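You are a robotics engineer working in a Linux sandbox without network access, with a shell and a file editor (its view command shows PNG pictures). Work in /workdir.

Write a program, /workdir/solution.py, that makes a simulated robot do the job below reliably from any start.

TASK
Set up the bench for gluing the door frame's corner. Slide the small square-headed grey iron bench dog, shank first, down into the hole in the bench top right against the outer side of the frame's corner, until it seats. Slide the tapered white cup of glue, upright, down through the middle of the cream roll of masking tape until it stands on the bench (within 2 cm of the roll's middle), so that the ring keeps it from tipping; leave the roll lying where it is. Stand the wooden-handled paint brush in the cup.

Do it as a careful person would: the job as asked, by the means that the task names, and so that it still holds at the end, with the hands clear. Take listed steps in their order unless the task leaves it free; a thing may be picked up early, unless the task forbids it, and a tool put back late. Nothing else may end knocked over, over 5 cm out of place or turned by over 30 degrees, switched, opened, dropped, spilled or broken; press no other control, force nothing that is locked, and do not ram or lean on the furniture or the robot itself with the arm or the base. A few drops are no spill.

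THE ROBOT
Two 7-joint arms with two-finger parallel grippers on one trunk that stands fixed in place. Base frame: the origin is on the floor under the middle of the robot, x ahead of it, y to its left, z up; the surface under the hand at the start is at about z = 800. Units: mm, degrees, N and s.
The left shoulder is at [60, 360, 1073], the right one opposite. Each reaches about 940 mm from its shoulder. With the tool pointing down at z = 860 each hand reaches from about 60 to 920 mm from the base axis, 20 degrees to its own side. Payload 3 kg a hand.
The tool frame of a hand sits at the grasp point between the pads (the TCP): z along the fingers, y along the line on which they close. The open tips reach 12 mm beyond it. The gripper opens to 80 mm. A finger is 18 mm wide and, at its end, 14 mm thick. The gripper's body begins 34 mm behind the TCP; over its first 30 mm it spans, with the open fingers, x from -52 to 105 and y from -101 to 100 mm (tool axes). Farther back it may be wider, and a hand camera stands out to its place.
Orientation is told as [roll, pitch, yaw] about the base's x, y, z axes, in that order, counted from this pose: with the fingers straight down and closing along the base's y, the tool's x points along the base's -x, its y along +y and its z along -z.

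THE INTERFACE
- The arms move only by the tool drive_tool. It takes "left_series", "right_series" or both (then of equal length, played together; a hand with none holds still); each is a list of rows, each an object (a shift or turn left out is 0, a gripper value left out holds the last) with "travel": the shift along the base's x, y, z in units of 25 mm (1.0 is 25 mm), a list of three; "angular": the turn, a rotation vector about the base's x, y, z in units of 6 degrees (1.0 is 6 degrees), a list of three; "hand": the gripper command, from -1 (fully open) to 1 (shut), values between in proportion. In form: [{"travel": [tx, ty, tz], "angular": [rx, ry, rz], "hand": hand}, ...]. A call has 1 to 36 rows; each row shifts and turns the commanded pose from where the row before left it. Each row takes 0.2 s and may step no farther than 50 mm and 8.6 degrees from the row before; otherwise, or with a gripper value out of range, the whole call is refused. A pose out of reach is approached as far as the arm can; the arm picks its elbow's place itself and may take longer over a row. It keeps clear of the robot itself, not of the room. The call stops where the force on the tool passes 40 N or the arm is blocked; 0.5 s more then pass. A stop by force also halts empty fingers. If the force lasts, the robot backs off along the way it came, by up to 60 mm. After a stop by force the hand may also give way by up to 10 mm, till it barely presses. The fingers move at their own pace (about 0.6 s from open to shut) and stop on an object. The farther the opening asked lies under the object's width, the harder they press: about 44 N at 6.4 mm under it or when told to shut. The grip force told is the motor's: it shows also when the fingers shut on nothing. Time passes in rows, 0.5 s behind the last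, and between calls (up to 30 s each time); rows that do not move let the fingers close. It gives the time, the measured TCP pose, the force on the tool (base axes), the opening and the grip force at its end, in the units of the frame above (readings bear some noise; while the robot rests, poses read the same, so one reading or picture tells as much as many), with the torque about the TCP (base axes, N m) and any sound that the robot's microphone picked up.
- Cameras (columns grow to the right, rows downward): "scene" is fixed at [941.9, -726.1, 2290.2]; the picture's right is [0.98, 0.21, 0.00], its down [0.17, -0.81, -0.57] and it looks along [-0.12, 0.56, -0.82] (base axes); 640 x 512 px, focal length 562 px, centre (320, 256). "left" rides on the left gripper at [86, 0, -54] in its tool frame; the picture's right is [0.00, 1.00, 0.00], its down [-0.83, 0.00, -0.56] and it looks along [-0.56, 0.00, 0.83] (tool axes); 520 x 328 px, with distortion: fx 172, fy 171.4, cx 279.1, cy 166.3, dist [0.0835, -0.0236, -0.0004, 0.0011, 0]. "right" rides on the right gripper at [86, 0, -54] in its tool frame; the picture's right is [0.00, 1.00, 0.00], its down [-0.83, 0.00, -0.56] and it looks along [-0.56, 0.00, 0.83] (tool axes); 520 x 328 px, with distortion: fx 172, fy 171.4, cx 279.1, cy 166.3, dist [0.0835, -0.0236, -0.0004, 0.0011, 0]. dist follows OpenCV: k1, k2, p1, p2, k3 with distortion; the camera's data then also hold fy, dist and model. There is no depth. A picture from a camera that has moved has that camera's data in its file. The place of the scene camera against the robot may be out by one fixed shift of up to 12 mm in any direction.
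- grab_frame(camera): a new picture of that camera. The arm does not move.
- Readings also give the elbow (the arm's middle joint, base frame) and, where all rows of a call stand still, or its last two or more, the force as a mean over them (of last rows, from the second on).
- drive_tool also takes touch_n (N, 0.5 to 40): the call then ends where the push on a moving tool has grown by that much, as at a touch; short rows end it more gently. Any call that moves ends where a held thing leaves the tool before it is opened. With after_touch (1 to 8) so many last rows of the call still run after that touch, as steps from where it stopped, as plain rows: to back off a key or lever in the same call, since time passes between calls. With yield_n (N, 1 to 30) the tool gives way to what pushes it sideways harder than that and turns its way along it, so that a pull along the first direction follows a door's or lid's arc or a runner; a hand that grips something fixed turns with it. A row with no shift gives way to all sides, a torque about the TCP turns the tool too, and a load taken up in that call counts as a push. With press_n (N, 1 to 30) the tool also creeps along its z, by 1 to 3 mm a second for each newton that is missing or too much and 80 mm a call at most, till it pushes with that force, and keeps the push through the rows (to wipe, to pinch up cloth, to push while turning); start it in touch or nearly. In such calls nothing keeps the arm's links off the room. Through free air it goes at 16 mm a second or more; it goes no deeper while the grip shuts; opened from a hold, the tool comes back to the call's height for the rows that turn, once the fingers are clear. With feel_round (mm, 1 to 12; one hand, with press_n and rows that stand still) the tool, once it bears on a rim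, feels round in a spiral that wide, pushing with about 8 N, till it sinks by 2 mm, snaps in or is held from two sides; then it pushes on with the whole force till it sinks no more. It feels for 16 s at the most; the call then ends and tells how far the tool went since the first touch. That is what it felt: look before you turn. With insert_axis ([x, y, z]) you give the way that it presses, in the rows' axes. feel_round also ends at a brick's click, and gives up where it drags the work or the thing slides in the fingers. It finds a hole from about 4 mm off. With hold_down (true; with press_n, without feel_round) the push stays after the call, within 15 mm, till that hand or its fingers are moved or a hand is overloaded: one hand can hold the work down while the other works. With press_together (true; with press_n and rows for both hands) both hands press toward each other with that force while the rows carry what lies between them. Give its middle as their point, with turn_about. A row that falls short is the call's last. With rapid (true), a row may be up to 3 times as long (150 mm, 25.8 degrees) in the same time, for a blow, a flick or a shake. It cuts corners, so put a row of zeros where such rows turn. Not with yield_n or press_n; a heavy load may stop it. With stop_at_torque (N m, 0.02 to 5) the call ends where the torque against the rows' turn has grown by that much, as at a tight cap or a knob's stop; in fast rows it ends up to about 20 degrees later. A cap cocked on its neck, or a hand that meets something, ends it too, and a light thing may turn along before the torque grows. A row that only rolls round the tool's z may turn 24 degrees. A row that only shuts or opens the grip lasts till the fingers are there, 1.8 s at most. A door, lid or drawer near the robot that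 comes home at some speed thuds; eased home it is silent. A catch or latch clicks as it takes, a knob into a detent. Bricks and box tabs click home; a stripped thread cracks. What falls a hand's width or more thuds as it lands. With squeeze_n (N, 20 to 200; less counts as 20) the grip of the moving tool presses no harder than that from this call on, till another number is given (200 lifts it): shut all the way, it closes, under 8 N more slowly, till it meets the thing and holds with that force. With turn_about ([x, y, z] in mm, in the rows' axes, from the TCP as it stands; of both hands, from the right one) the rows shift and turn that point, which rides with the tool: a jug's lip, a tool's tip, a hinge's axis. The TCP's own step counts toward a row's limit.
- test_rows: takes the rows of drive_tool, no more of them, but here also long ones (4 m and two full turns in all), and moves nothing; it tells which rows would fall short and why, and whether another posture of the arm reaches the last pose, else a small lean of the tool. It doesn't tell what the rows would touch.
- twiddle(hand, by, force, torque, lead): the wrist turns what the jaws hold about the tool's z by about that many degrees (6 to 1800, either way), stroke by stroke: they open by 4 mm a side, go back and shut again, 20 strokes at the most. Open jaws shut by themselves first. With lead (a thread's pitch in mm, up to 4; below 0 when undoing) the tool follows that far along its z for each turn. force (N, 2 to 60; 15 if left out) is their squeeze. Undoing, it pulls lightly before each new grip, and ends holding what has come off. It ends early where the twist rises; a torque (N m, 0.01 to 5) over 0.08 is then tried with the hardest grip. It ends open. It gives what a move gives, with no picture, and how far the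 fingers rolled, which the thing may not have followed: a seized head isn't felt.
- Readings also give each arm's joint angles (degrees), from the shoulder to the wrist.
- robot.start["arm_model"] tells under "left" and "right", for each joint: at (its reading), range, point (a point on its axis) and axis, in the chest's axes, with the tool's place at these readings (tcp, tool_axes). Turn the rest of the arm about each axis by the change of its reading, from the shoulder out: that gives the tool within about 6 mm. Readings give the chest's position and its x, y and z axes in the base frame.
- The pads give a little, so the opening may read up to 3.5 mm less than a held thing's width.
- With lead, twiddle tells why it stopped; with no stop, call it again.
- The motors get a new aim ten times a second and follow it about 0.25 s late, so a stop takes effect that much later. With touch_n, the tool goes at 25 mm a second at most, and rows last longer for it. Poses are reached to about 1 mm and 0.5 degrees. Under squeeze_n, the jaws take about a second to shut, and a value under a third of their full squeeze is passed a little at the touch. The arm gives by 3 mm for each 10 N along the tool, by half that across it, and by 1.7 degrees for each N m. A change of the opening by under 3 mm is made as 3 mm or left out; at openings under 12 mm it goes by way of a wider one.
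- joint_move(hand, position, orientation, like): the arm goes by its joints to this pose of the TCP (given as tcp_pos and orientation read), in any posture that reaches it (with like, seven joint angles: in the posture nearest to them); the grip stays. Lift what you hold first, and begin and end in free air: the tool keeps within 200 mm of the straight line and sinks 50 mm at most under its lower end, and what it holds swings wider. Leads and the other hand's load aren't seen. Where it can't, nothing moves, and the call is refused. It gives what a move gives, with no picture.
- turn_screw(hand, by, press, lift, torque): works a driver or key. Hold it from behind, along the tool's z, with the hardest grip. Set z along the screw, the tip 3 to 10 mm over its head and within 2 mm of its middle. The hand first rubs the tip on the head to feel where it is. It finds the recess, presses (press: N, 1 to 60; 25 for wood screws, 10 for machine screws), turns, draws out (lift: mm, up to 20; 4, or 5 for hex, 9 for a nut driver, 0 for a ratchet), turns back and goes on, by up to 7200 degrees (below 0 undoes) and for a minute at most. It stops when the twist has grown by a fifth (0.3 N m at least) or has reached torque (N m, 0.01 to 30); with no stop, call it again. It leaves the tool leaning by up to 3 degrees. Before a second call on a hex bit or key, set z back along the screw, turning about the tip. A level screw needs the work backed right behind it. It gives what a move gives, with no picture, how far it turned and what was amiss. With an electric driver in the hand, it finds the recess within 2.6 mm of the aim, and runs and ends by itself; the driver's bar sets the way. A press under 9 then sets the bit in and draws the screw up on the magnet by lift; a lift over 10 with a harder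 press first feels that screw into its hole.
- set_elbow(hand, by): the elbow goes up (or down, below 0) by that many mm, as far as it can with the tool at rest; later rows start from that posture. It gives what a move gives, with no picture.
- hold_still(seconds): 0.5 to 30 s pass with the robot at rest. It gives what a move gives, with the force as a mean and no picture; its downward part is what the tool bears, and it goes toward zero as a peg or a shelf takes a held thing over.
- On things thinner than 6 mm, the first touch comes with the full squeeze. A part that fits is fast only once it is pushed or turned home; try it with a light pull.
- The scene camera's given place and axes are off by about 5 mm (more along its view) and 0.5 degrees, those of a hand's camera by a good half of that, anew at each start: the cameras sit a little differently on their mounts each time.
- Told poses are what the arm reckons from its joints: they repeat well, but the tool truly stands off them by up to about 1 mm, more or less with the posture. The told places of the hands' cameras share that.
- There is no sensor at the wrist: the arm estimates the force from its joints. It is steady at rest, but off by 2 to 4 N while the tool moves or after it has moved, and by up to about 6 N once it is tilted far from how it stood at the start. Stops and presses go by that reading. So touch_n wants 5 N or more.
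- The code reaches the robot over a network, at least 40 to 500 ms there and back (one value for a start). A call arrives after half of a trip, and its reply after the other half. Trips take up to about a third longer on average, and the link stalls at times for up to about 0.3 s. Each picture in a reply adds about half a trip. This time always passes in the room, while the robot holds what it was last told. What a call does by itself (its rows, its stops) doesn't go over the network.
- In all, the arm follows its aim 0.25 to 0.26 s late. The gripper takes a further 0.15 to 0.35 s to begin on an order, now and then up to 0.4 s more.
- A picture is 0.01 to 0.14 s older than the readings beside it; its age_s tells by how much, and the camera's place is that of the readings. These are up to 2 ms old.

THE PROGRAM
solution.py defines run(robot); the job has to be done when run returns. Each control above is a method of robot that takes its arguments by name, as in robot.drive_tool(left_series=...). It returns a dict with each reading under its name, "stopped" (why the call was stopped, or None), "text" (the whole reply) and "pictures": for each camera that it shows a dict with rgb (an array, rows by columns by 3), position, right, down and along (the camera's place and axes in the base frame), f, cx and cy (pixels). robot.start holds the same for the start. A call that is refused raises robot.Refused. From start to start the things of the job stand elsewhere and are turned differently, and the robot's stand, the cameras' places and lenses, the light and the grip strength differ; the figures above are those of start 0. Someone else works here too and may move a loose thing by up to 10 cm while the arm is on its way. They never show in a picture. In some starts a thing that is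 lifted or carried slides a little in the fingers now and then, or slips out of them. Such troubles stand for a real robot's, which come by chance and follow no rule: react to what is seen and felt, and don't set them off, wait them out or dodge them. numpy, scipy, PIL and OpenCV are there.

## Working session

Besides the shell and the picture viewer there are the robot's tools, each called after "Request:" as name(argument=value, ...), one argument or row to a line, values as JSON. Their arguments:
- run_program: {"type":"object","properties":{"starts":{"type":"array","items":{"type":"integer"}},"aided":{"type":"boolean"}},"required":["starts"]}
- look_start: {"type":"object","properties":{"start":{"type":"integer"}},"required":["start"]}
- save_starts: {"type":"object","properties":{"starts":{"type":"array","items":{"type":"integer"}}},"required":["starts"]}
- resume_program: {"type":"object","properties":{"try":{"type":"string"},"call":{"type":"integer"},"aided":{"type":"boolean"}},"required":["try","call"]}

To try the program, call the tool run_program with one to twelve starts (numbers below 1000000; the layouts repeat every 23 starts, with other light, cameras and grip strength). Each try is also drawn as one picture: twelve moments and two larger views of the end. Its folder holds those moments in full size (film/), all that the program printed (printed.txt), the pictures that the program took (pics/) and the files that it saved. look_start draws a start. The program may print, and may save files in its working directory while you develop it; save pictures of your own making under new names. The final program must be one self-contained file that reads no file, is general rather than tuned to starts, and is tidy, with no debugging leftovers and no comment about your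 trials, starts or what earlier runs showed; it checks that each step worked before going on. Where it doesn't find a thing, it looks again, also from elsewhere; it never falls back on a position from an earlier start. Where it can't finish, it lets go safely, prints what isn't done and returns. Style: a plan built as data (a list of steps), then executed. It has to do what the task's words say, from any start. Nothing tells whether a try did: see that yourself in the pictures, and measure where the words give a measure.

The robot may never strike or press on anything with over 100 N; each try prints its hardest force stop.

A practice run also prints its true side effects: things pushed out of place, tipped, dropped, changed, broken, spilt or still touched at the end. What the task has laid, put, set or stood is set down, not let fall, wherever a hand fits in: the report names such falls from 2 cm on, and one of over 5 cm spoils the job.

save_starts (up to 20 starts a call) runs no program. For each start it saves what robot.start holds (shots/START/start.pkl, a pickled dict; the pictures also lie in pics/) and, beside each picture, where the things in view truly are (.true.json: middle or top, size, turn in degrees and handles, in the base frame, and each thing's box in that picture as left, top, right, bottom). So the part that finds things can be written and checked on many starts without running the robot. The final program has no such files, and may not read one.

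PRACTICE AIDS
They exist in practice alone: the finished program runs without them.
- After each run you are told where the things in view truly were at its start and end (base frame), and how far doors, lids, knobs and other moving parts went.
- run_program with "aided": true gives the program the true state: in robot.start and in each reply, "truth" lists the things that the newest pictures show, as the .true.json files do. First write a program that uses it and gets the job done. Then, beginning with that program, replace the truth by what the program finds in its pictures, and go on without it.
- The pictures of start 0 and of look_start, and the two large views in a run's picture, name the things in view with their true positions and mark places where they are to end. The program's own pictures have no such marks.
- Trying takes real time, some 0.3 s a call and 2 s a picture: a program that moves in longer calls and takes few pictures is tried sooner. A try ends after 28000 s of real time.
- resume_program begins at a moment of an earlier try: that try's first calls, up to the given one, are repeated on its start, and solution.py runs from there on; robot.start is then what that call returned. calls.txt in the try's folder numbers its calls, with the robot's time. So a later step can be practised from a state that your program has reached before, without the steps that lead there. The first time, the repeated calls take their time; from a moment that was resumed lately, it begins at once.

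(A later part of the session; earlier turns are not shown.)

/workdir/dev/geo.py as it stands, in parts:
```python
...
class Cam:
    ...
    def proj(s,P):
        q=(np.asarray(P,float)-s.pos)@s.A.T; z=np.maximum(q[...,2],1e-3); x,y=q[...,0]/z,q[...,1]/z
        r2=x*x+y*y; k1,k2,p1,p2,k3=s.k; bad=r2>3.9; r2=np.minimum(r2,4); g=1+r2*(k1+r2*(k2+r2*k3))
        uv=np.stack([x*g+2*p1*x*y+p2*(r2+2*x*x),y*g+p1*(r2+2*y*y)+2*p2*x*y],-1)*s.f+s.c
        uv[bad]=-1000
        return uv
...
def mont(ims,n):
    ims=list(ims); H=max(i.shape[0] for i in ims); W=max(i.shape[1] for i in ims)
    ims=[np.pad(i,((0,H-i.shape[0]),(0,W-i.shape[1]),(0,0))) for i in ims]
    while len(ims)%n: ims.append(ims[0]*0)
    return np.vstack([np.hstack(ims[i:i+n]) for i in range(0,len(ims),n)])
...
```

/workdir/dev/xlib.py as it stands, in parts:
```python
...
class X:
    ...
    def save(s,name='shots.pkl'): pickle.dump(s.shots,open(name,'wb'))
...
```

Request:
run_program(
  starts=[37,38,39,40,41,42,43,44,45,46],
  aided=true,
)

```text
start 37: the program ran to its end; ended at 155 s after 112 calls; force stops 0; side effects: none; picture: runs/014_start37/film.png
truly, at the start (base frame, mm): iron bench dog middle [533.0, -229.0, 837.0], turned -54.0 degrees; dog hole top [648.0, -30.0, 760.0], turned -90.0 degrees; glue cup middle [505.0, 170.0, 838.0], turned 73.0 degrees; bench end top [1130.0, 600.0, 800.0], turned -90.0 degrees; paint brush middle [483.0, 417.0, 808.0], turned 29.0 degrees; tape measure middle [587.0, -390.0, 833.0], turned -90.0 degrees
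truly, at the end (base frame, mm): iron bench dog middle [548.0, -199.0, 814.0], turned -81.0 degrees; glue cup middle [505.0, 170.0, 838.0], turned 73.0 degrees; bench end top [1130.0, 600.0, 800.0], turned -90.0 degrees; paint brush middle [483.0, 417.0, 808.0], turned 29.0 degrees; packing block middle [500.0, 750.0, 820.0], turned -90.0 degrees; packing block middle [350.0, 750.0, 820.0], turned -90.0 degrees; masking tape middle [856.0, 393.0, 812.0], turned -90.0 degrees; tape measure middle [587.0, -390.0, 833.0], turned -90.0 degrees
23 154.9 {'name': 'iron bench dog', 'centre': [548.0, -199.0, 814.0], 'size': [28.0, 28.0, 75.0], 'yaw': -81.0, 'tilt': 90, 'foot_top_z': [800.0, 828.0]}

start 38: the program ran to its end; ended at 144 s after 109 calls; force stops 0; side effects: none; picture: runs/014_start38/film.png
truly, at the start (base frame, mm): iron bench dog middle [535.0, -256.0, 837.0], turned 30.0 degrees; dog hole top [648.0, -130.0, 760.0], turned -90.0 degrees; glue cup middle [387.0, 96.0, 838.0], turned 97.0 degrees; bench end top [1130.0, 500.0, 800.0], turned -90.0 degrees; paint brush middle [606.0, 337.0, 808.0], turned -82.0 degrees; packing block middle [500.0, 650.0, 820.0], turned -90.0 degrees; masking tape middle [809.0, 423.0, 812.0], turned -90.0 degrees; packing block middle [350.0, 650.0, 820.0], turned -90.0 degrees
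truly, at the end (base frame, mm): iron bench dog middle [531.0, -314.0, 814.0], turned 68.0 degrees; dog hole top [648.0, -130.0, 760.0], turned -90.0 degrees; glue cup middle [387.0, 96.0, 838.0], turned 97.0 degrees; bench end top [1130.0, 500.0, 800.0], turned -90.0 degrees; paint brush middle [606.0, 337.0, 808.0], turned -82.0 degrees; masking tape middle [809.0, 423.0, 812.0], turned -90.0 degrees; packing block middle [500.0, 650.0, 820.0], turned -90.0 degrees; brush water pot middle [940.0, 470.0, 847.0], turned -90.0 degrees; tape measure middle [587.0, -490.0, 833.0], turned -90.0 degrees; packing block middle [350.0, 650.0, 820.0], turned -90.0 degrees
23 143.9 {'name': 'iron bench dog', 'centre': [531.0, -314.0, 814.0], 'size': [28.0, 28.0, 75.0], 'yaw': 68.0, 'tilt': 90, 'foot_top_z': [800.0, 828.0]}

start 39: the program ran to its end; ended at 160 s after 107 calls; force stops 0; side effects: none; picture: runs/014_start39/film.png
truly, at the start (base frame, mm): iron bench dog middle [469.0, -231.0, 837.0], turned -45.0 degrees; dog hole top [598.0, -80.0, 760.0], turned -90.0 degrees; glue cup middle [550.0, 154.0, 838.0], turned -68.0 degrees; bench end top [1080.0, 550.0, 800.0], turned -90.0 degrees; paint brush middle [480.0, 447.0, 808.0], turned 116.0 degrees; tape measure middle [537.0, -440.0, 833.0], turned -90.0 degrees; masking tape middle [693.0, 303.0, 812.0], turned -90.0 degrees
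truly, at the end (base frame, mm): iron bench dog middle [479.0, -247.0, 814.0], turned -10.0 degrees; dog hole top [598.0, -80.0, 760.0], turned -90.0 degrees; glue cup middle [550.0, 154.0, 838.0], turned -68.0 degrees; bench end top [1080.0, 550.0, 800.0], turned -90.0 degrees; paint brush middle [480.0, 447.0, 808.0], turned 116.0 degrees; masking tape middle [693.0, 303.0, 812.0], turned -90.0 degrees; packing block middle [450.0, 700.0, 820.0], turned -90.0 degrees; packing block middle [300.0, 700.0, 820.0], turned -90.0 degrees; tape measure middle [537.0, -440.0, 833.0], turned -90.0 degrees; brush water pot middle [890.0, 520.0, 847.0], turned -90.0 degrees
23 159.1 {'name': 'iron bench dog', 'centre': [479.0, -247.0, 814.0], 'size': [28.0, 28.0, 75.0], 'yaw': -10.0, 'tilt': 90, 'foot_top_z': [800.0, 828.0]}

start 40: the program ran to its end; ended at 122 s after 102 calls; force stops 0; side effects: none; picture: runs/014_start40/film.png
truly, at the start (base frame, mm): iron bench dog middle [526.0, -299.0, 837.0], turned 176.0 degrees; dog hole top [648.0, -130.0, 760.0], turned -90.0 degrees; glue cup middle [573.0, 83.0, 838.0], turned 128.0 degrees; bench end top [1130.0, 500.0, 800.0], turned -90.0 degrees; paint brush middle [611.0, 279.0, 808.0], turned 85.0 degrees; tape measure middle [587.0, -490.0, 833.0], turned -90.0 degrees; masking tape middle [728.0, 313.0, 812.0], turned -90.0 degrees
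truly, at the end (base frame, mm): iron bench dog middle [538.0, -207.0, 814.0], turned 156.0 degrees; dog hole top [648.0, -130.0, 760.0], turned -90.0 degrees; glue cup middle [573.0, 83.0, 838.0], turned 128.0 degrees; paint brush middle [611.0, 279.0, 808.0], turned 85.0 degrees; masking tape middle [728.0, 313.0, 812.0], turned -90.0 degrees; brush water pot middle [940.0, 470.0, 847.0], turned -90.0 degrees; tape measure middle [587.0, -490.0, 833.0], turned -90.0 degrees; packing block middle [500.0, 650.0, 820.0], turned -90.0 degrees
the right hand was stopped in row 7 (right hand): the held thing left the tool; the commanded pose is now the measured one
22 121.9 {'name': 'iron bench dog', 'centre': [538.0, -207.0, 814.0], 'size': [28.0, 28.0, 75.0], 'yaw': 156.0, 'tilt': 90, 'foot_top_z': [800.0, 828.0]}

start 41: the program ran to its end; ended at 149 s after 111 calls; force stops 0; side effects: none; picture: runs/014_start41/film.png
truly, at the start (base frame, mm): iron bench dog middle [473.0, -425.0, 837.0], turned -173.0 degrees; dog hole top [598.0, -80.0, 760.0], turned -90.0 degrees; glue cup middle [479.0, 77.0, 838.0], turned 21.0 degrees; bench end top [1080.0, 550.0, 800.0], turned -90.0 degrees; paint brush middle [679.0, 309.0, 808.0], turned 66.0 degrees; tape measure middle [537.0, -440.0, 833.0], turned -90.0 degrees
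truly, at the end (base frame, mm): iron bench dog middle [497.0, -241.0, 814.0], turned -140.0 degrees; dog hole top [598.0, -80.0, 760.0], turned -90.0 degrees; glue cup middle [479.0, 77.0, 838.0], turned 21.0 degrees; bench end top [1080.0, 550.0, 800.0], turned -90.0 degrees; paint brush middle [679.0, 309.0, 808.0], turned 66.0 degrees; masking tape middle [881.0, 262.0, 812.0], turned -90.0 degrees; brush water pot middle [890.0, 520.0, 847.0], turned -90.0 degrees; tin lid middle [1010.0, 400.0, 803.0], turned -90.0 degrees; tape measure middle [537.0, -440.0, 833.0], turned -90.0 degrees
23 148.5 {'name': 'iron bench dog', 'centre': [497.0, -241.0, 814.0], 'size': [28.0, 28.0, 75.0], 'yaw': -140.0, 'tilt': 90, 'foot_top_z': [800.0, 828.0]}

start 42: the program ran to its end; ended at 121 s after 101 calls; force stops 0; side effects: none; picture: runs/014_start42/film.png
truly, at the start (base frame, mm): iron bench dog middle [550.0, -182.0, 837.0], turned 177.0 degrees; dog hole top [598.0, -80.0, 760.0], turned -90.0 degrees; glue cup middle [445.0, -107.0, 838.0], turned 21.0 degrees; bench end top [1080.0, 550.0, 800.0], turned -90.0 degrees; paint brush middle [583.0, 465.0, 808.0], turned 79.0 degrees; masking tape middle [670.0, 224.0, 812.0], turned -90.0 degrees; tape measure middle [537.0, -440.0, 833.0], turned -90.0 degrees
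truly, at the end (base frame, mm): iron bench dog middle [478.0, -177.0, 814.0], turned -130.0 degrees; dog hole top [598.0, -80.0, 760.0], turned -90.0 degrees; glue cup middle [445.0, -107.0, 838.0], turned 21.0 degrees; bench end top [1080.0, 550.0, 800.0], turned -90.0 degrees; paint brush middle [583.0, 465.0, 808.0], turned 79.0 degrees; masking tape middle [670.0, 224.0, 812.0], turned -90.0 degrees; packing block middle [450.0, 700.0, 820.0], turned -90.0 degrees; brush water pot middle [890.0, 520.0, 847.0], turned -90.0 degrees; tape measure middle [537.0, -440.0, 833.0], turned -90.0 degrees; wooden wedge middle [825.0, 751.0, 809.0], turned -2.0 degrees; packing block middle [300.0, 700.0, 820.0], turned -90.0 degrees; wooden wedge middle [825.0, 801.0, 809.0], turned 5.0 degrees; try square middle [690.0, 790.0, 805.0], turned -90.0 degrees
the right hand was stopped in row 3 (right hand): the held thing left the tool; the commanded pose is now the measured one
22 121.1 {'name': 'iron bench dog', 'centre': [478.0, -177.0, 814.0], 'size': [28.0, 28.0, 75.0], 'yaw': -130.0, 'tilt': 90, 'foot_top_z': [800.0, 828.0]}

start 43: the program ran to its end; ended at 148 s after 112 calls; force stops 0; side effects: none; picture: runs/014_start43/film.png
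truly, at the start (base frame, mm): iron bench dog middle [491.0, -450.0, 837.0], turned -99.0 degrees; dog hole top [598.0, -80.0, 760.0], turned -90.0 degrees; glue cup middle [369.0, 165.0, 838.0], turned 86.0 degrees; bench end top [1080.0, 550.0, 800.0], turned -90.0 degrees; paint brush middle [522.0, 442.0, 808.0], turned -29.0 degrees; tape measure middle [537.0, -440.0, 833.0], turned -90.0 degrees
truly, at the end (base frame, mm): iron bench dog middle [480.0, -244.0, 814.0], turned -46.0 degrees; dog hole top [598.0, -80.0, 760.0], turned -90.0 degrees; glue cup middle [369.0, 165.0, 838.0], turned 86.0 degrees; bench end top [1080.0, 550.0, 800.0], turned -90.0 degrees; paint brush middle [522.0, 442.0, 808.0], turned -29.0 degrees; packing block middle [450.0, 700.0, 820.0], turned -90.0 degrees; masking tape middle [745.0, 277.0, 812.0], turned -90.0 degrees; packing block middle [300.0, 700.0, 820.0], turned -90.0 degrees; tape measure middle [537.0, -440.0, 833.0], turned -90.0 degrees; brush water pot middle [890.0, 520.0, 847.0], turned -90.0 degrees
23 148.1 {'name': 'iron bench dog', 'centre': [480.0, -244.0, 814.0], 'size': [28.0, 28.0, 75.0], 'yaw': -46.0, 'tilt': 90, 'foot_top_z': [800.0, 828.0]}

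start 44: the program ran to its end; ended at 155 s after 109 calls; force stops 0; side effects: none; picture: runs/014_start44/film.png
truly, at the start (base frame, mm): iron bench dog middle [463.0, -179.0, 837.0], turned -3.0 degrees; dog hole top [598.0, -80.0, 760.0], turned -90.0 degrees; glue cup middle [413.0, 278.0, 838.0], turned 66.0 degrees; bench end top [1080.0, 550.0, 800.0], turned -90.0 degrees; paint brush middle [509.0, 450.0, 808.0], turned -120.0 degrees; masking tape middle [803.0, 204.0, 812.0], turned -90.0 degrees
truly, at the end (base frame, mm): iron bench dog middle [489.0, -267.0, 814.0], turned 32.0 degrees; dog hole top [598.0, -80.0, 760.0], turned -90.0 degrees; glue cup middle [413.0, 278.0, 838.0], turned 66.0 degrees; bench end top [1080.0, 550.0, 800.0], turned -90.0 degrees; paint brush middle [509.0, 450.0, 808.0], turned -120.0 degrees; packing block middle [450.0, 700.0, 820.0], turned -90.0 degrees; packing block middle [300.0, 700.0, 820.0], turned -90.0 degrees; tape measure middle [537.0, -440.0, 833.0], turned -90.0 degrees; brush water pot middle [890.0, 520.0, 847.0], turned -90.0 degrees; masking tape middle [803.0, 204.0, 812.0], turned -90.0 degrees
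23 154.1 {'name': 'iron bench dog', 'centre': [489.0, -267.0, 814.0], 'size': [28.0, 28.0, 75.0], 'yaw': 32.0, 'tilt': 90, 'foot_top_z': [800.0, 828.0]}

start 45: the program ran to its end; ended at 153 s after 109 calls; force stops 0; side effects: none; picture: runs/014_start45/film.png
truly, at the start (base frame, mm): iron bench dog middle [567.0, -391.0, 837.0], turned 83.0 degrees; dog hole top [598.0, -180.0, 760.0], turned -90.0 degrees; glue cup middle [723.0, 125.0, 838.0], turned 121.0 degrees; bench end top [1080.0, 450.0, 800.0], turned -90.0 degrees; paint brush middle [281.0, 110.0, 808.0], turned -55.0 degrees; masking tape middle [677.0, 393.0, 812.0], turned -90.0 degrees
truly, at the end (base frame, mm): iron bench dog middle [513.0, -372.0, 814.0], turned -111.0 degrees; dog hole top [598.0, -180.0, 760.0], turned -90.0 degrees; glue cup middle [723.0, 125.0, 838.0], turned 121.0 degrees; bench end top [1080.0, 450.0, 800.0], turned -90.0 degrees; paint brush middle [281.0, 110.0, 808.0], turned -55.0 degrees; tape measure middle [537.0, -540.0, 833.0], turned -90.0 degrees
23 152.3 {'name': 'iron bench dog', 'centre': [513.0, -372.0, 814.0], 'size': [28.0, 28.0, 75.0], 'yaw': -111.0, 'tilt': 90, 'foot_top_z': [800.0, 828.0]}

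start 46: the program ran to its end; ended at 130 s after 111 calls; force stops 0; side effects: none; picture: runs/014_start46/film.png
truly, at the start (base frame, mm): iron bench dog middle [454.0, -259.0, 837.0], turned 21.0 degrees; dog hole top [598.0, -80.0, 760.0], turned -90.0 degrees; glue cup middle [455.0, -90.0, 838.0], turned 171.0 degrees; bench end top [1080.0, 550.0, 800.0], turned -90.0 degrees; paint brush middle [452.0, 206.0, 808.0], turned 174.0 degrees; masking tape middle [777.0, 303.0, 812.0], turned -90.0 degrees; tape measure middle [537.0, -440.0, 833.0], turned -90.0 degrees
truly, at the end (base frame, mm): iron bench dog middle [450.0, -264.0, 814.0], turned 44.0 degrees; dog hole top [598.0, -80.0, 760.0], turned -90.0 degrees; glue cup middle [455.0, -90.0, 838.0], turned 171.0 degrees; bench end top [1080.0, 550.0, 800.0], turned -90.0 degrees; paint brush middle [452.0, 206.0, 808.0], turned 174.0 degrees; masking tape middle [777.0, 303.0, 812.0], turned -90.0 degrees; tape measure middle [537.0, -440.0, 833.0], turned -90.0 degrees
23 129.3 {'name': 'iron bench dog', 'centre': [450.0, -264.0, 814.0], 'size': [28.0, 28.0, 75.0], 'yaw': 44.0, 'tilt': 90, 'foot_top_z': [800.0, 828.0]}
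```

```bash
cd /workdir; cat > dev/ds.py <<'E'
import pickle,glob,re,numpy as np
def runs():
    out={}
    for d in sorted(glob.glob('/workdir/runs/01[234]_start*')):
        out[int(re.search(r'start(\d+)',d).group(1))]=d
    return dict(sorted(out.items()))
def load(s): return pickle.load(open(runs()[s]+'/data.pkl','rb'))
def shots(tag,side=None):
    for s in runs():
        for i,r in enumerate(load(s)):
            if r['tag']==tag and (side is None or r['side']==side): yield s,i,r
E
cd dev; python3 -c "
from ds import *; from geo import *
D=load(27)
print([r['tag'] for r in D])
save('a.png',mont([r['pic']['rgb'] for r in D[:12]],3))
save('b.png',mont([r['pic']['rgb'] for r in D[12:]],3))
print(D[-1]['truth']['paint brush'], D[-1]['truth'].keys())
"
```

```text
['survey', 'survey', 'hole', 'hole', 'hole', 'dog', 'dog', 'dogpre', 'dogpre', 'dogat', 'doghand', 'fallen', 'fallen', 'fallensurvey', 'survey', 'survey', 'survey', 'tape', 'tape', 'tape', 'cup', 'cup', 'brush']
{'name': 'paint brush', 'centre': [311.0, 230.0, 808.0], 'size': [220.0, 51.0, 17.0], 'yaw': -151.0, 'tilt': 0, 'foot_top_z': [800.0, 817.0], 'handles': [[367.0, 261.0, 808.0]]} dict_keys(['iron bench dog', 'dog hole', 'glue cup', 'bench end', 'paint brush', 'masking tape', 'tape measure', 'brush water pot', 'packing block', 'claw hammer', 'tin lid', 'wooden wedge'])
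```

View /workdir/dev/a.png

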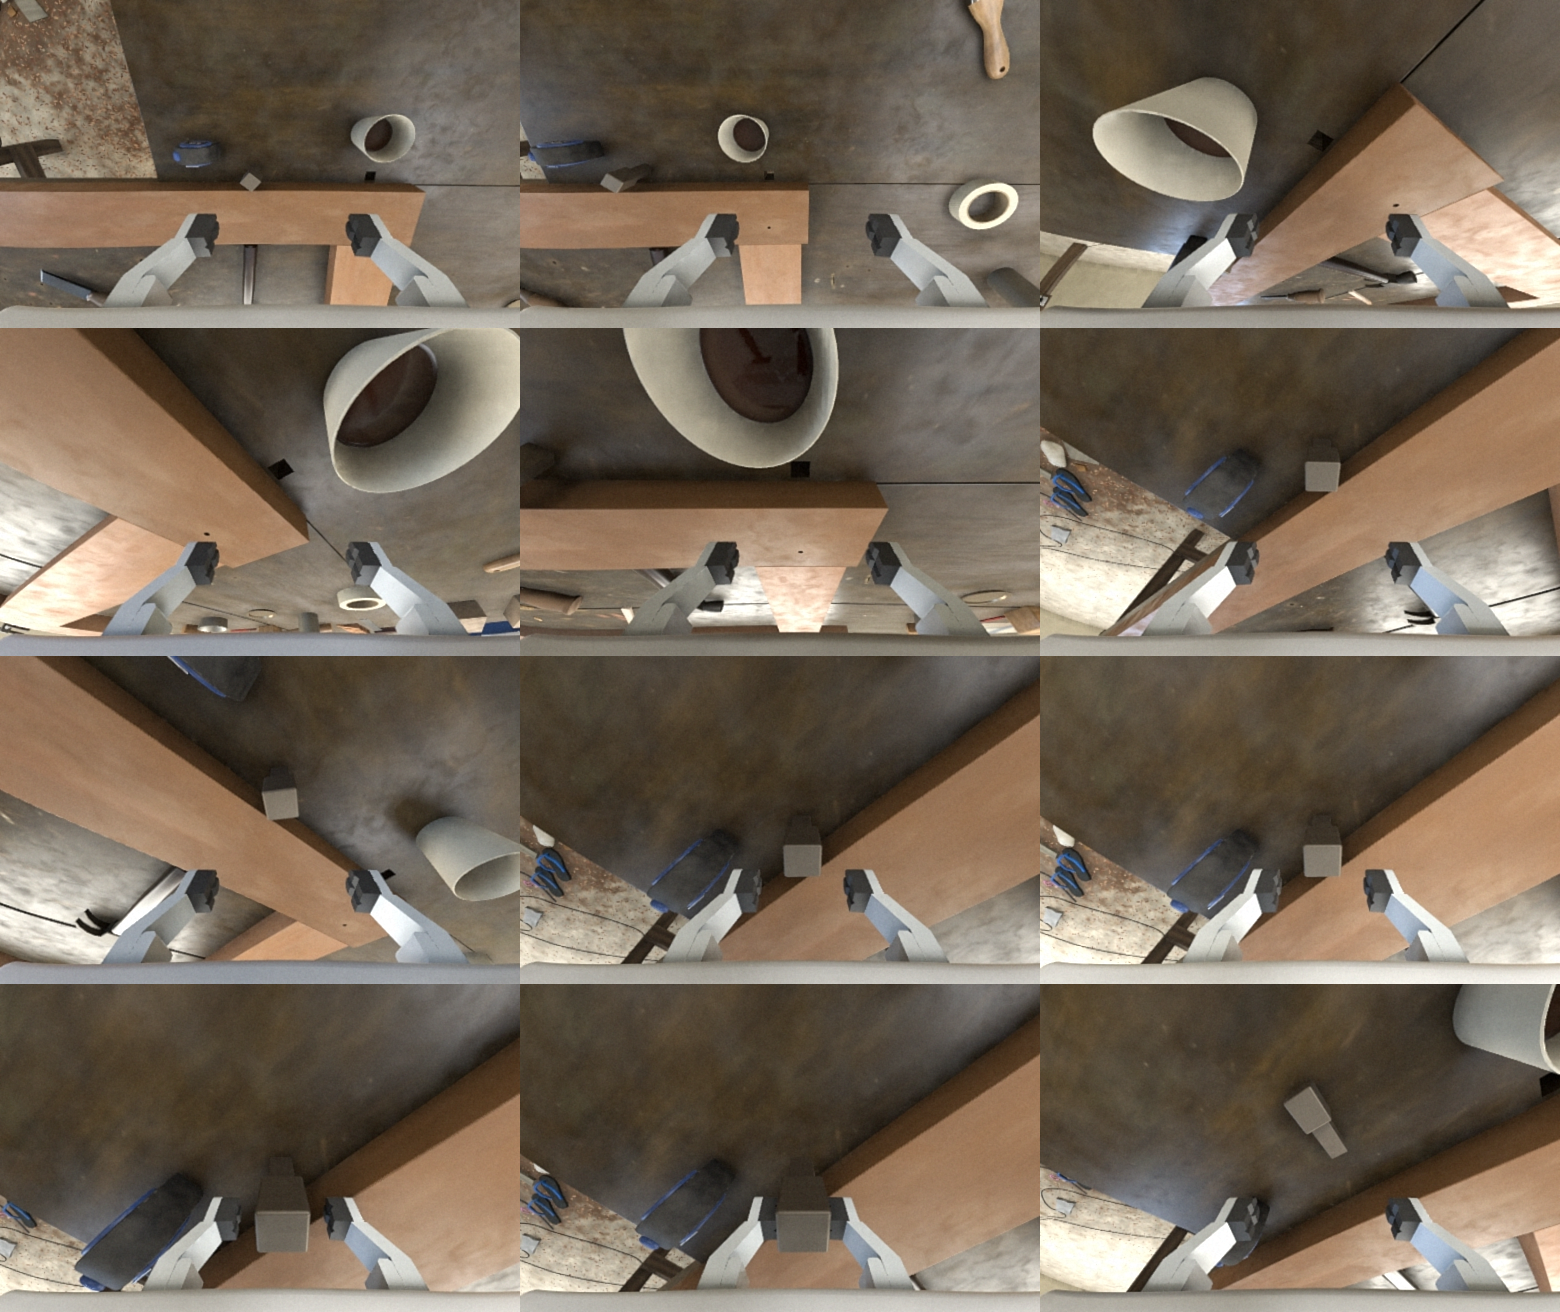

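View /workdir/dev/b.png

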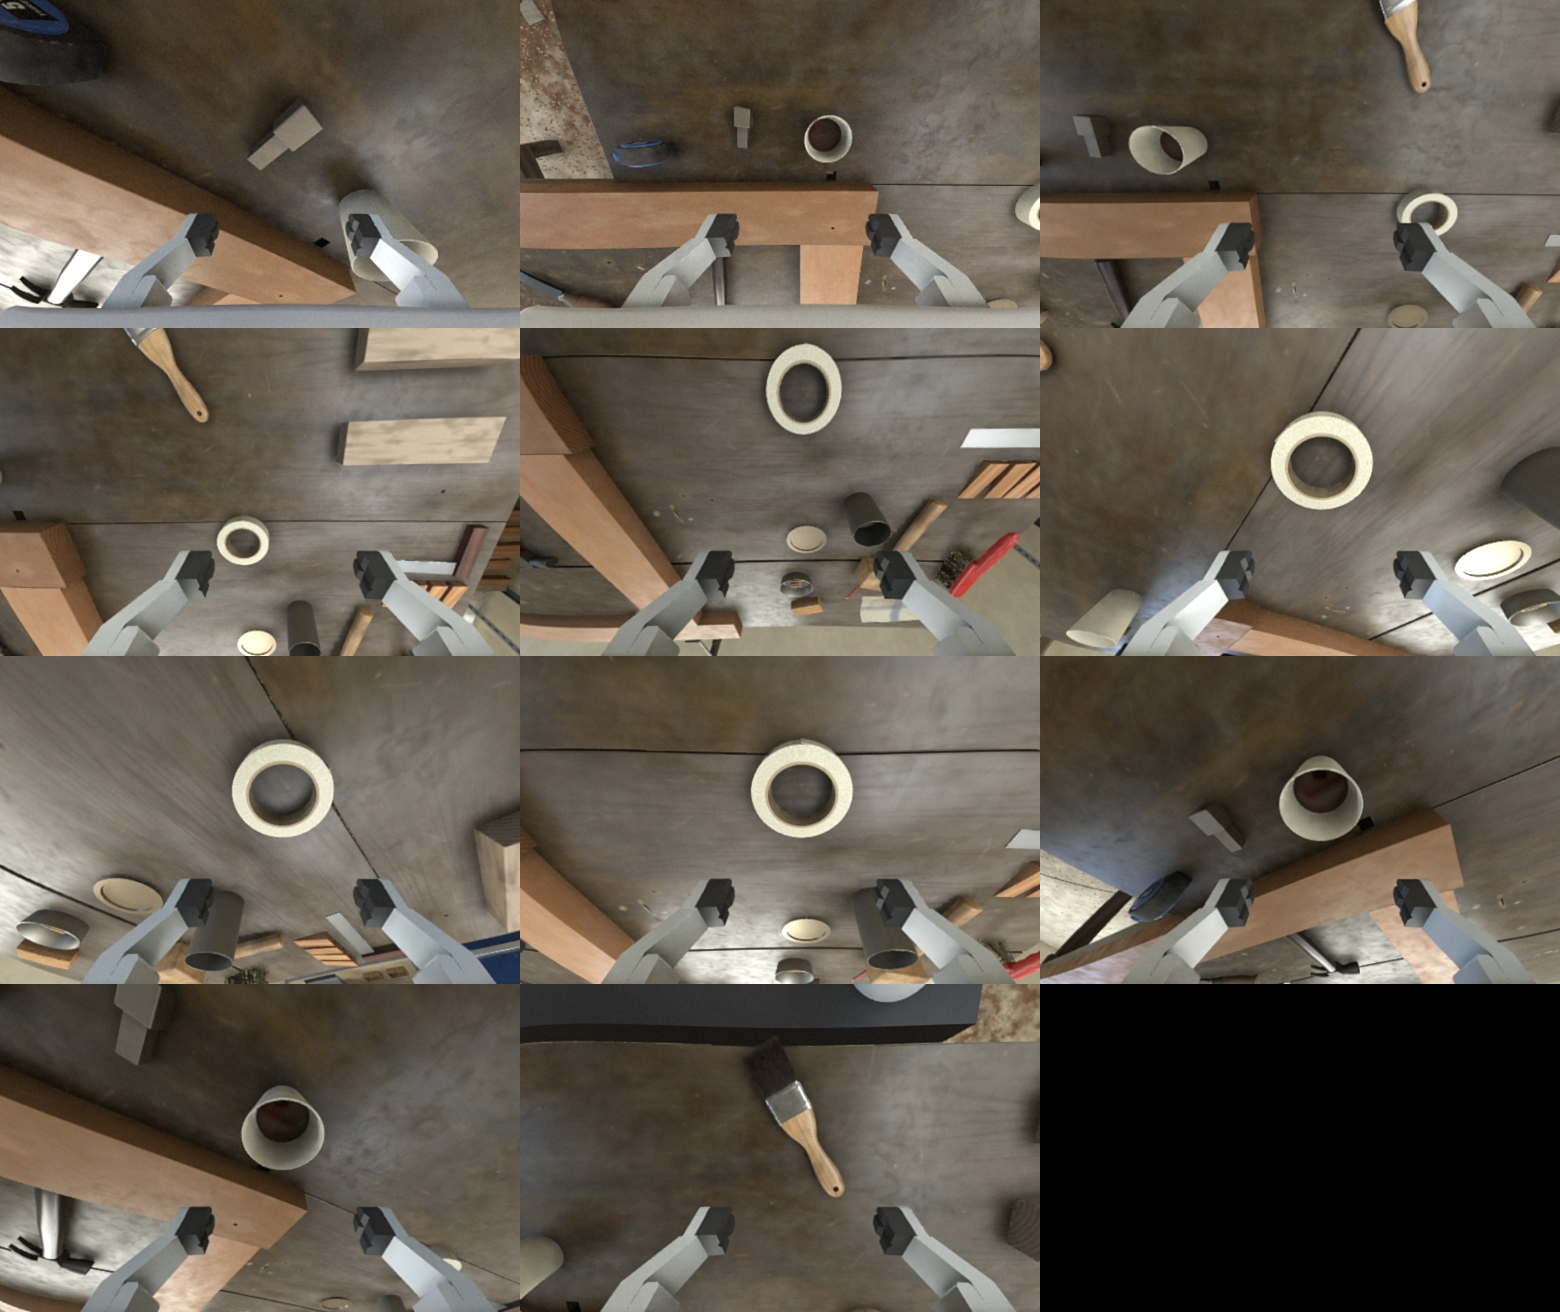

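```bash
cd /workdir/dev; python3 -c "
from ds import *; from geo import *
ims=[load(s)[0]['pic']['rgb'][:260,:] for s in runs()]
save('a.png',mont(ims[:12],3)); save('b.png',mont(ims[12:],3))
"
```

```text
(no output)
```

View /workdir/dev/a.png

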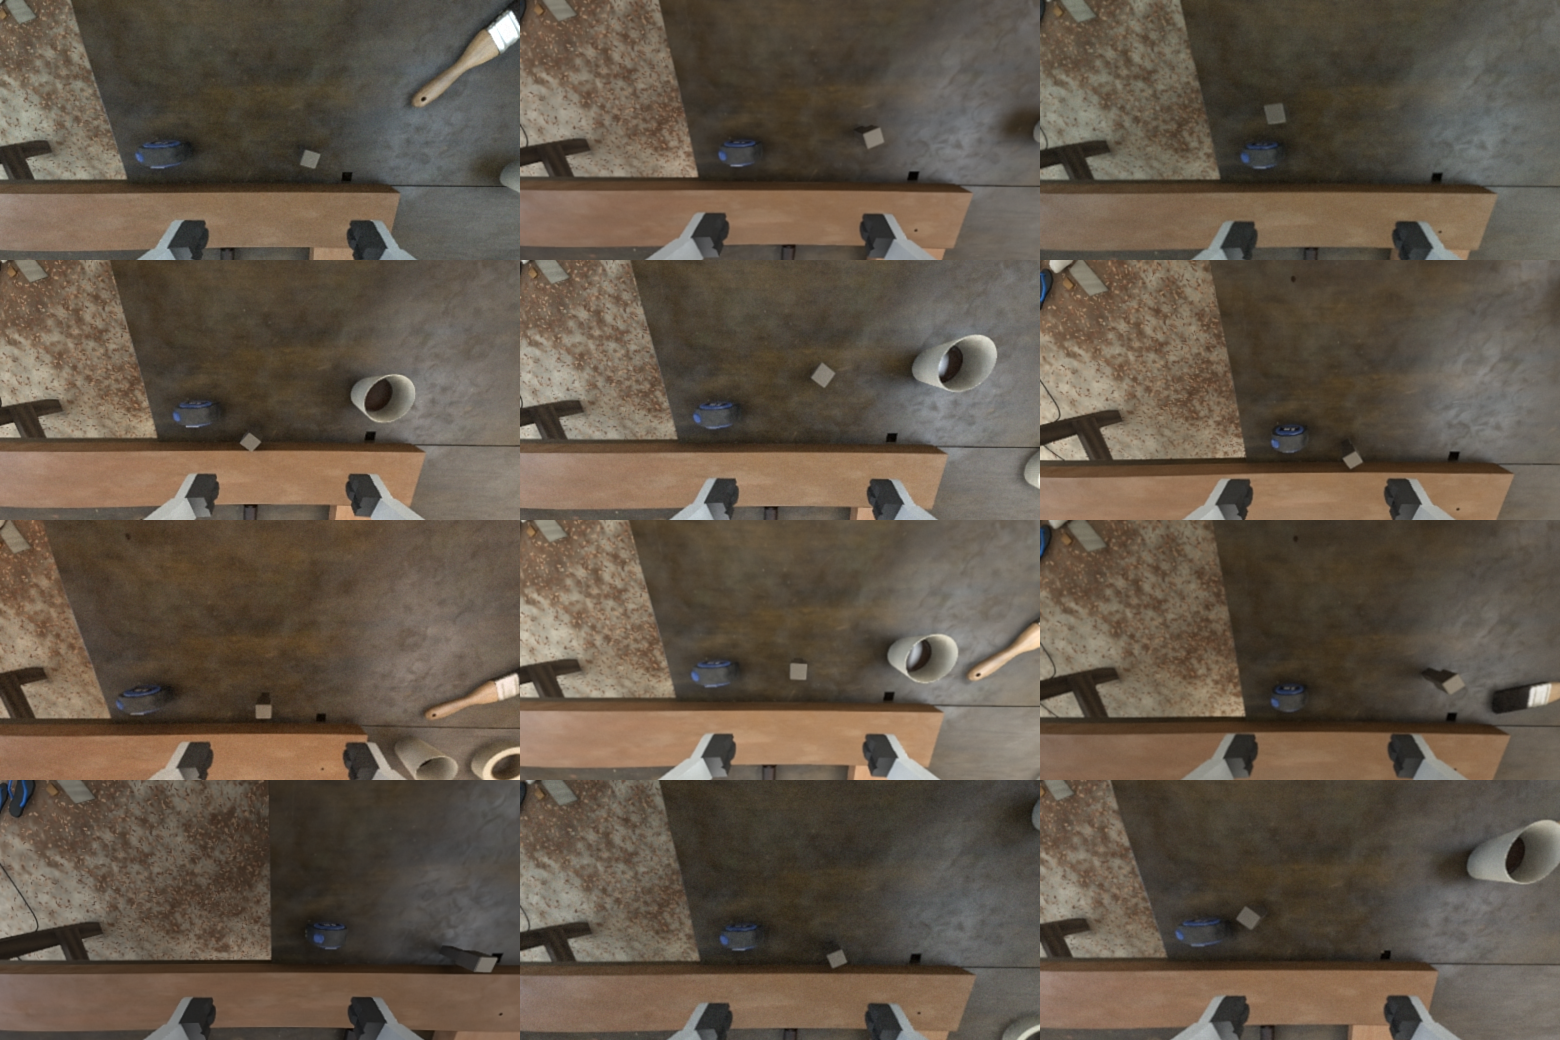

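View /workdir/dev/b.png

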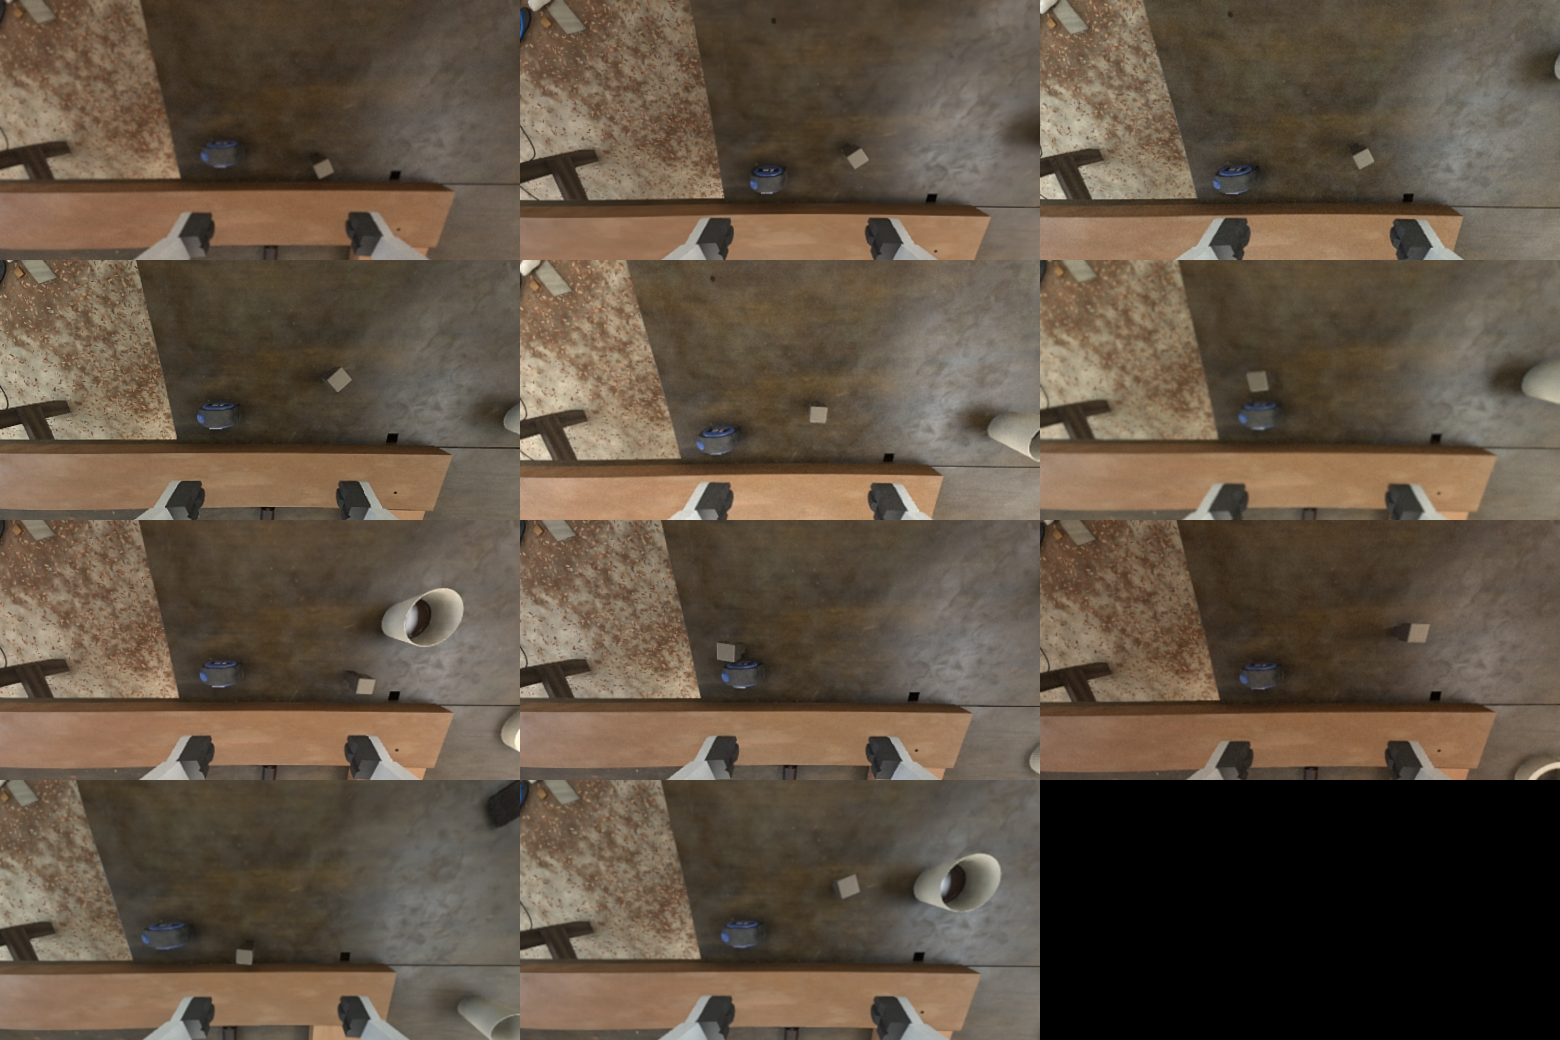

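```bash
cd /workdir/dev; python3 -c "
from ds import *; from geo import *
ims=[]
for s in (27,29,33,36,41,43):
    D=load(s)
    for r in D:
        if r['tag'] in('hole',): ims.append(r['pic']['rgb'])
save('a.png',mont(ims[3:15],3))
ims=[]
for s,i,r in shots('fallen'):
    c=Cam(r['pic']); u,v=c.proj(np.array(r['truth']['iron bench dog']['centre'])).astype(int)
    im=np.pad(r['pic']['rgb'],((60,60),(60,60),(0,0)))[max(v,0):max(v,0)+120,max(u,0):max(u,0)+120]
    ims.append(cv2.resize(im,(150,150),interpolation=cv2.INTER_CUBIC))
save('b.png',mont(ims,10))
"
```

```text
(no output)
```

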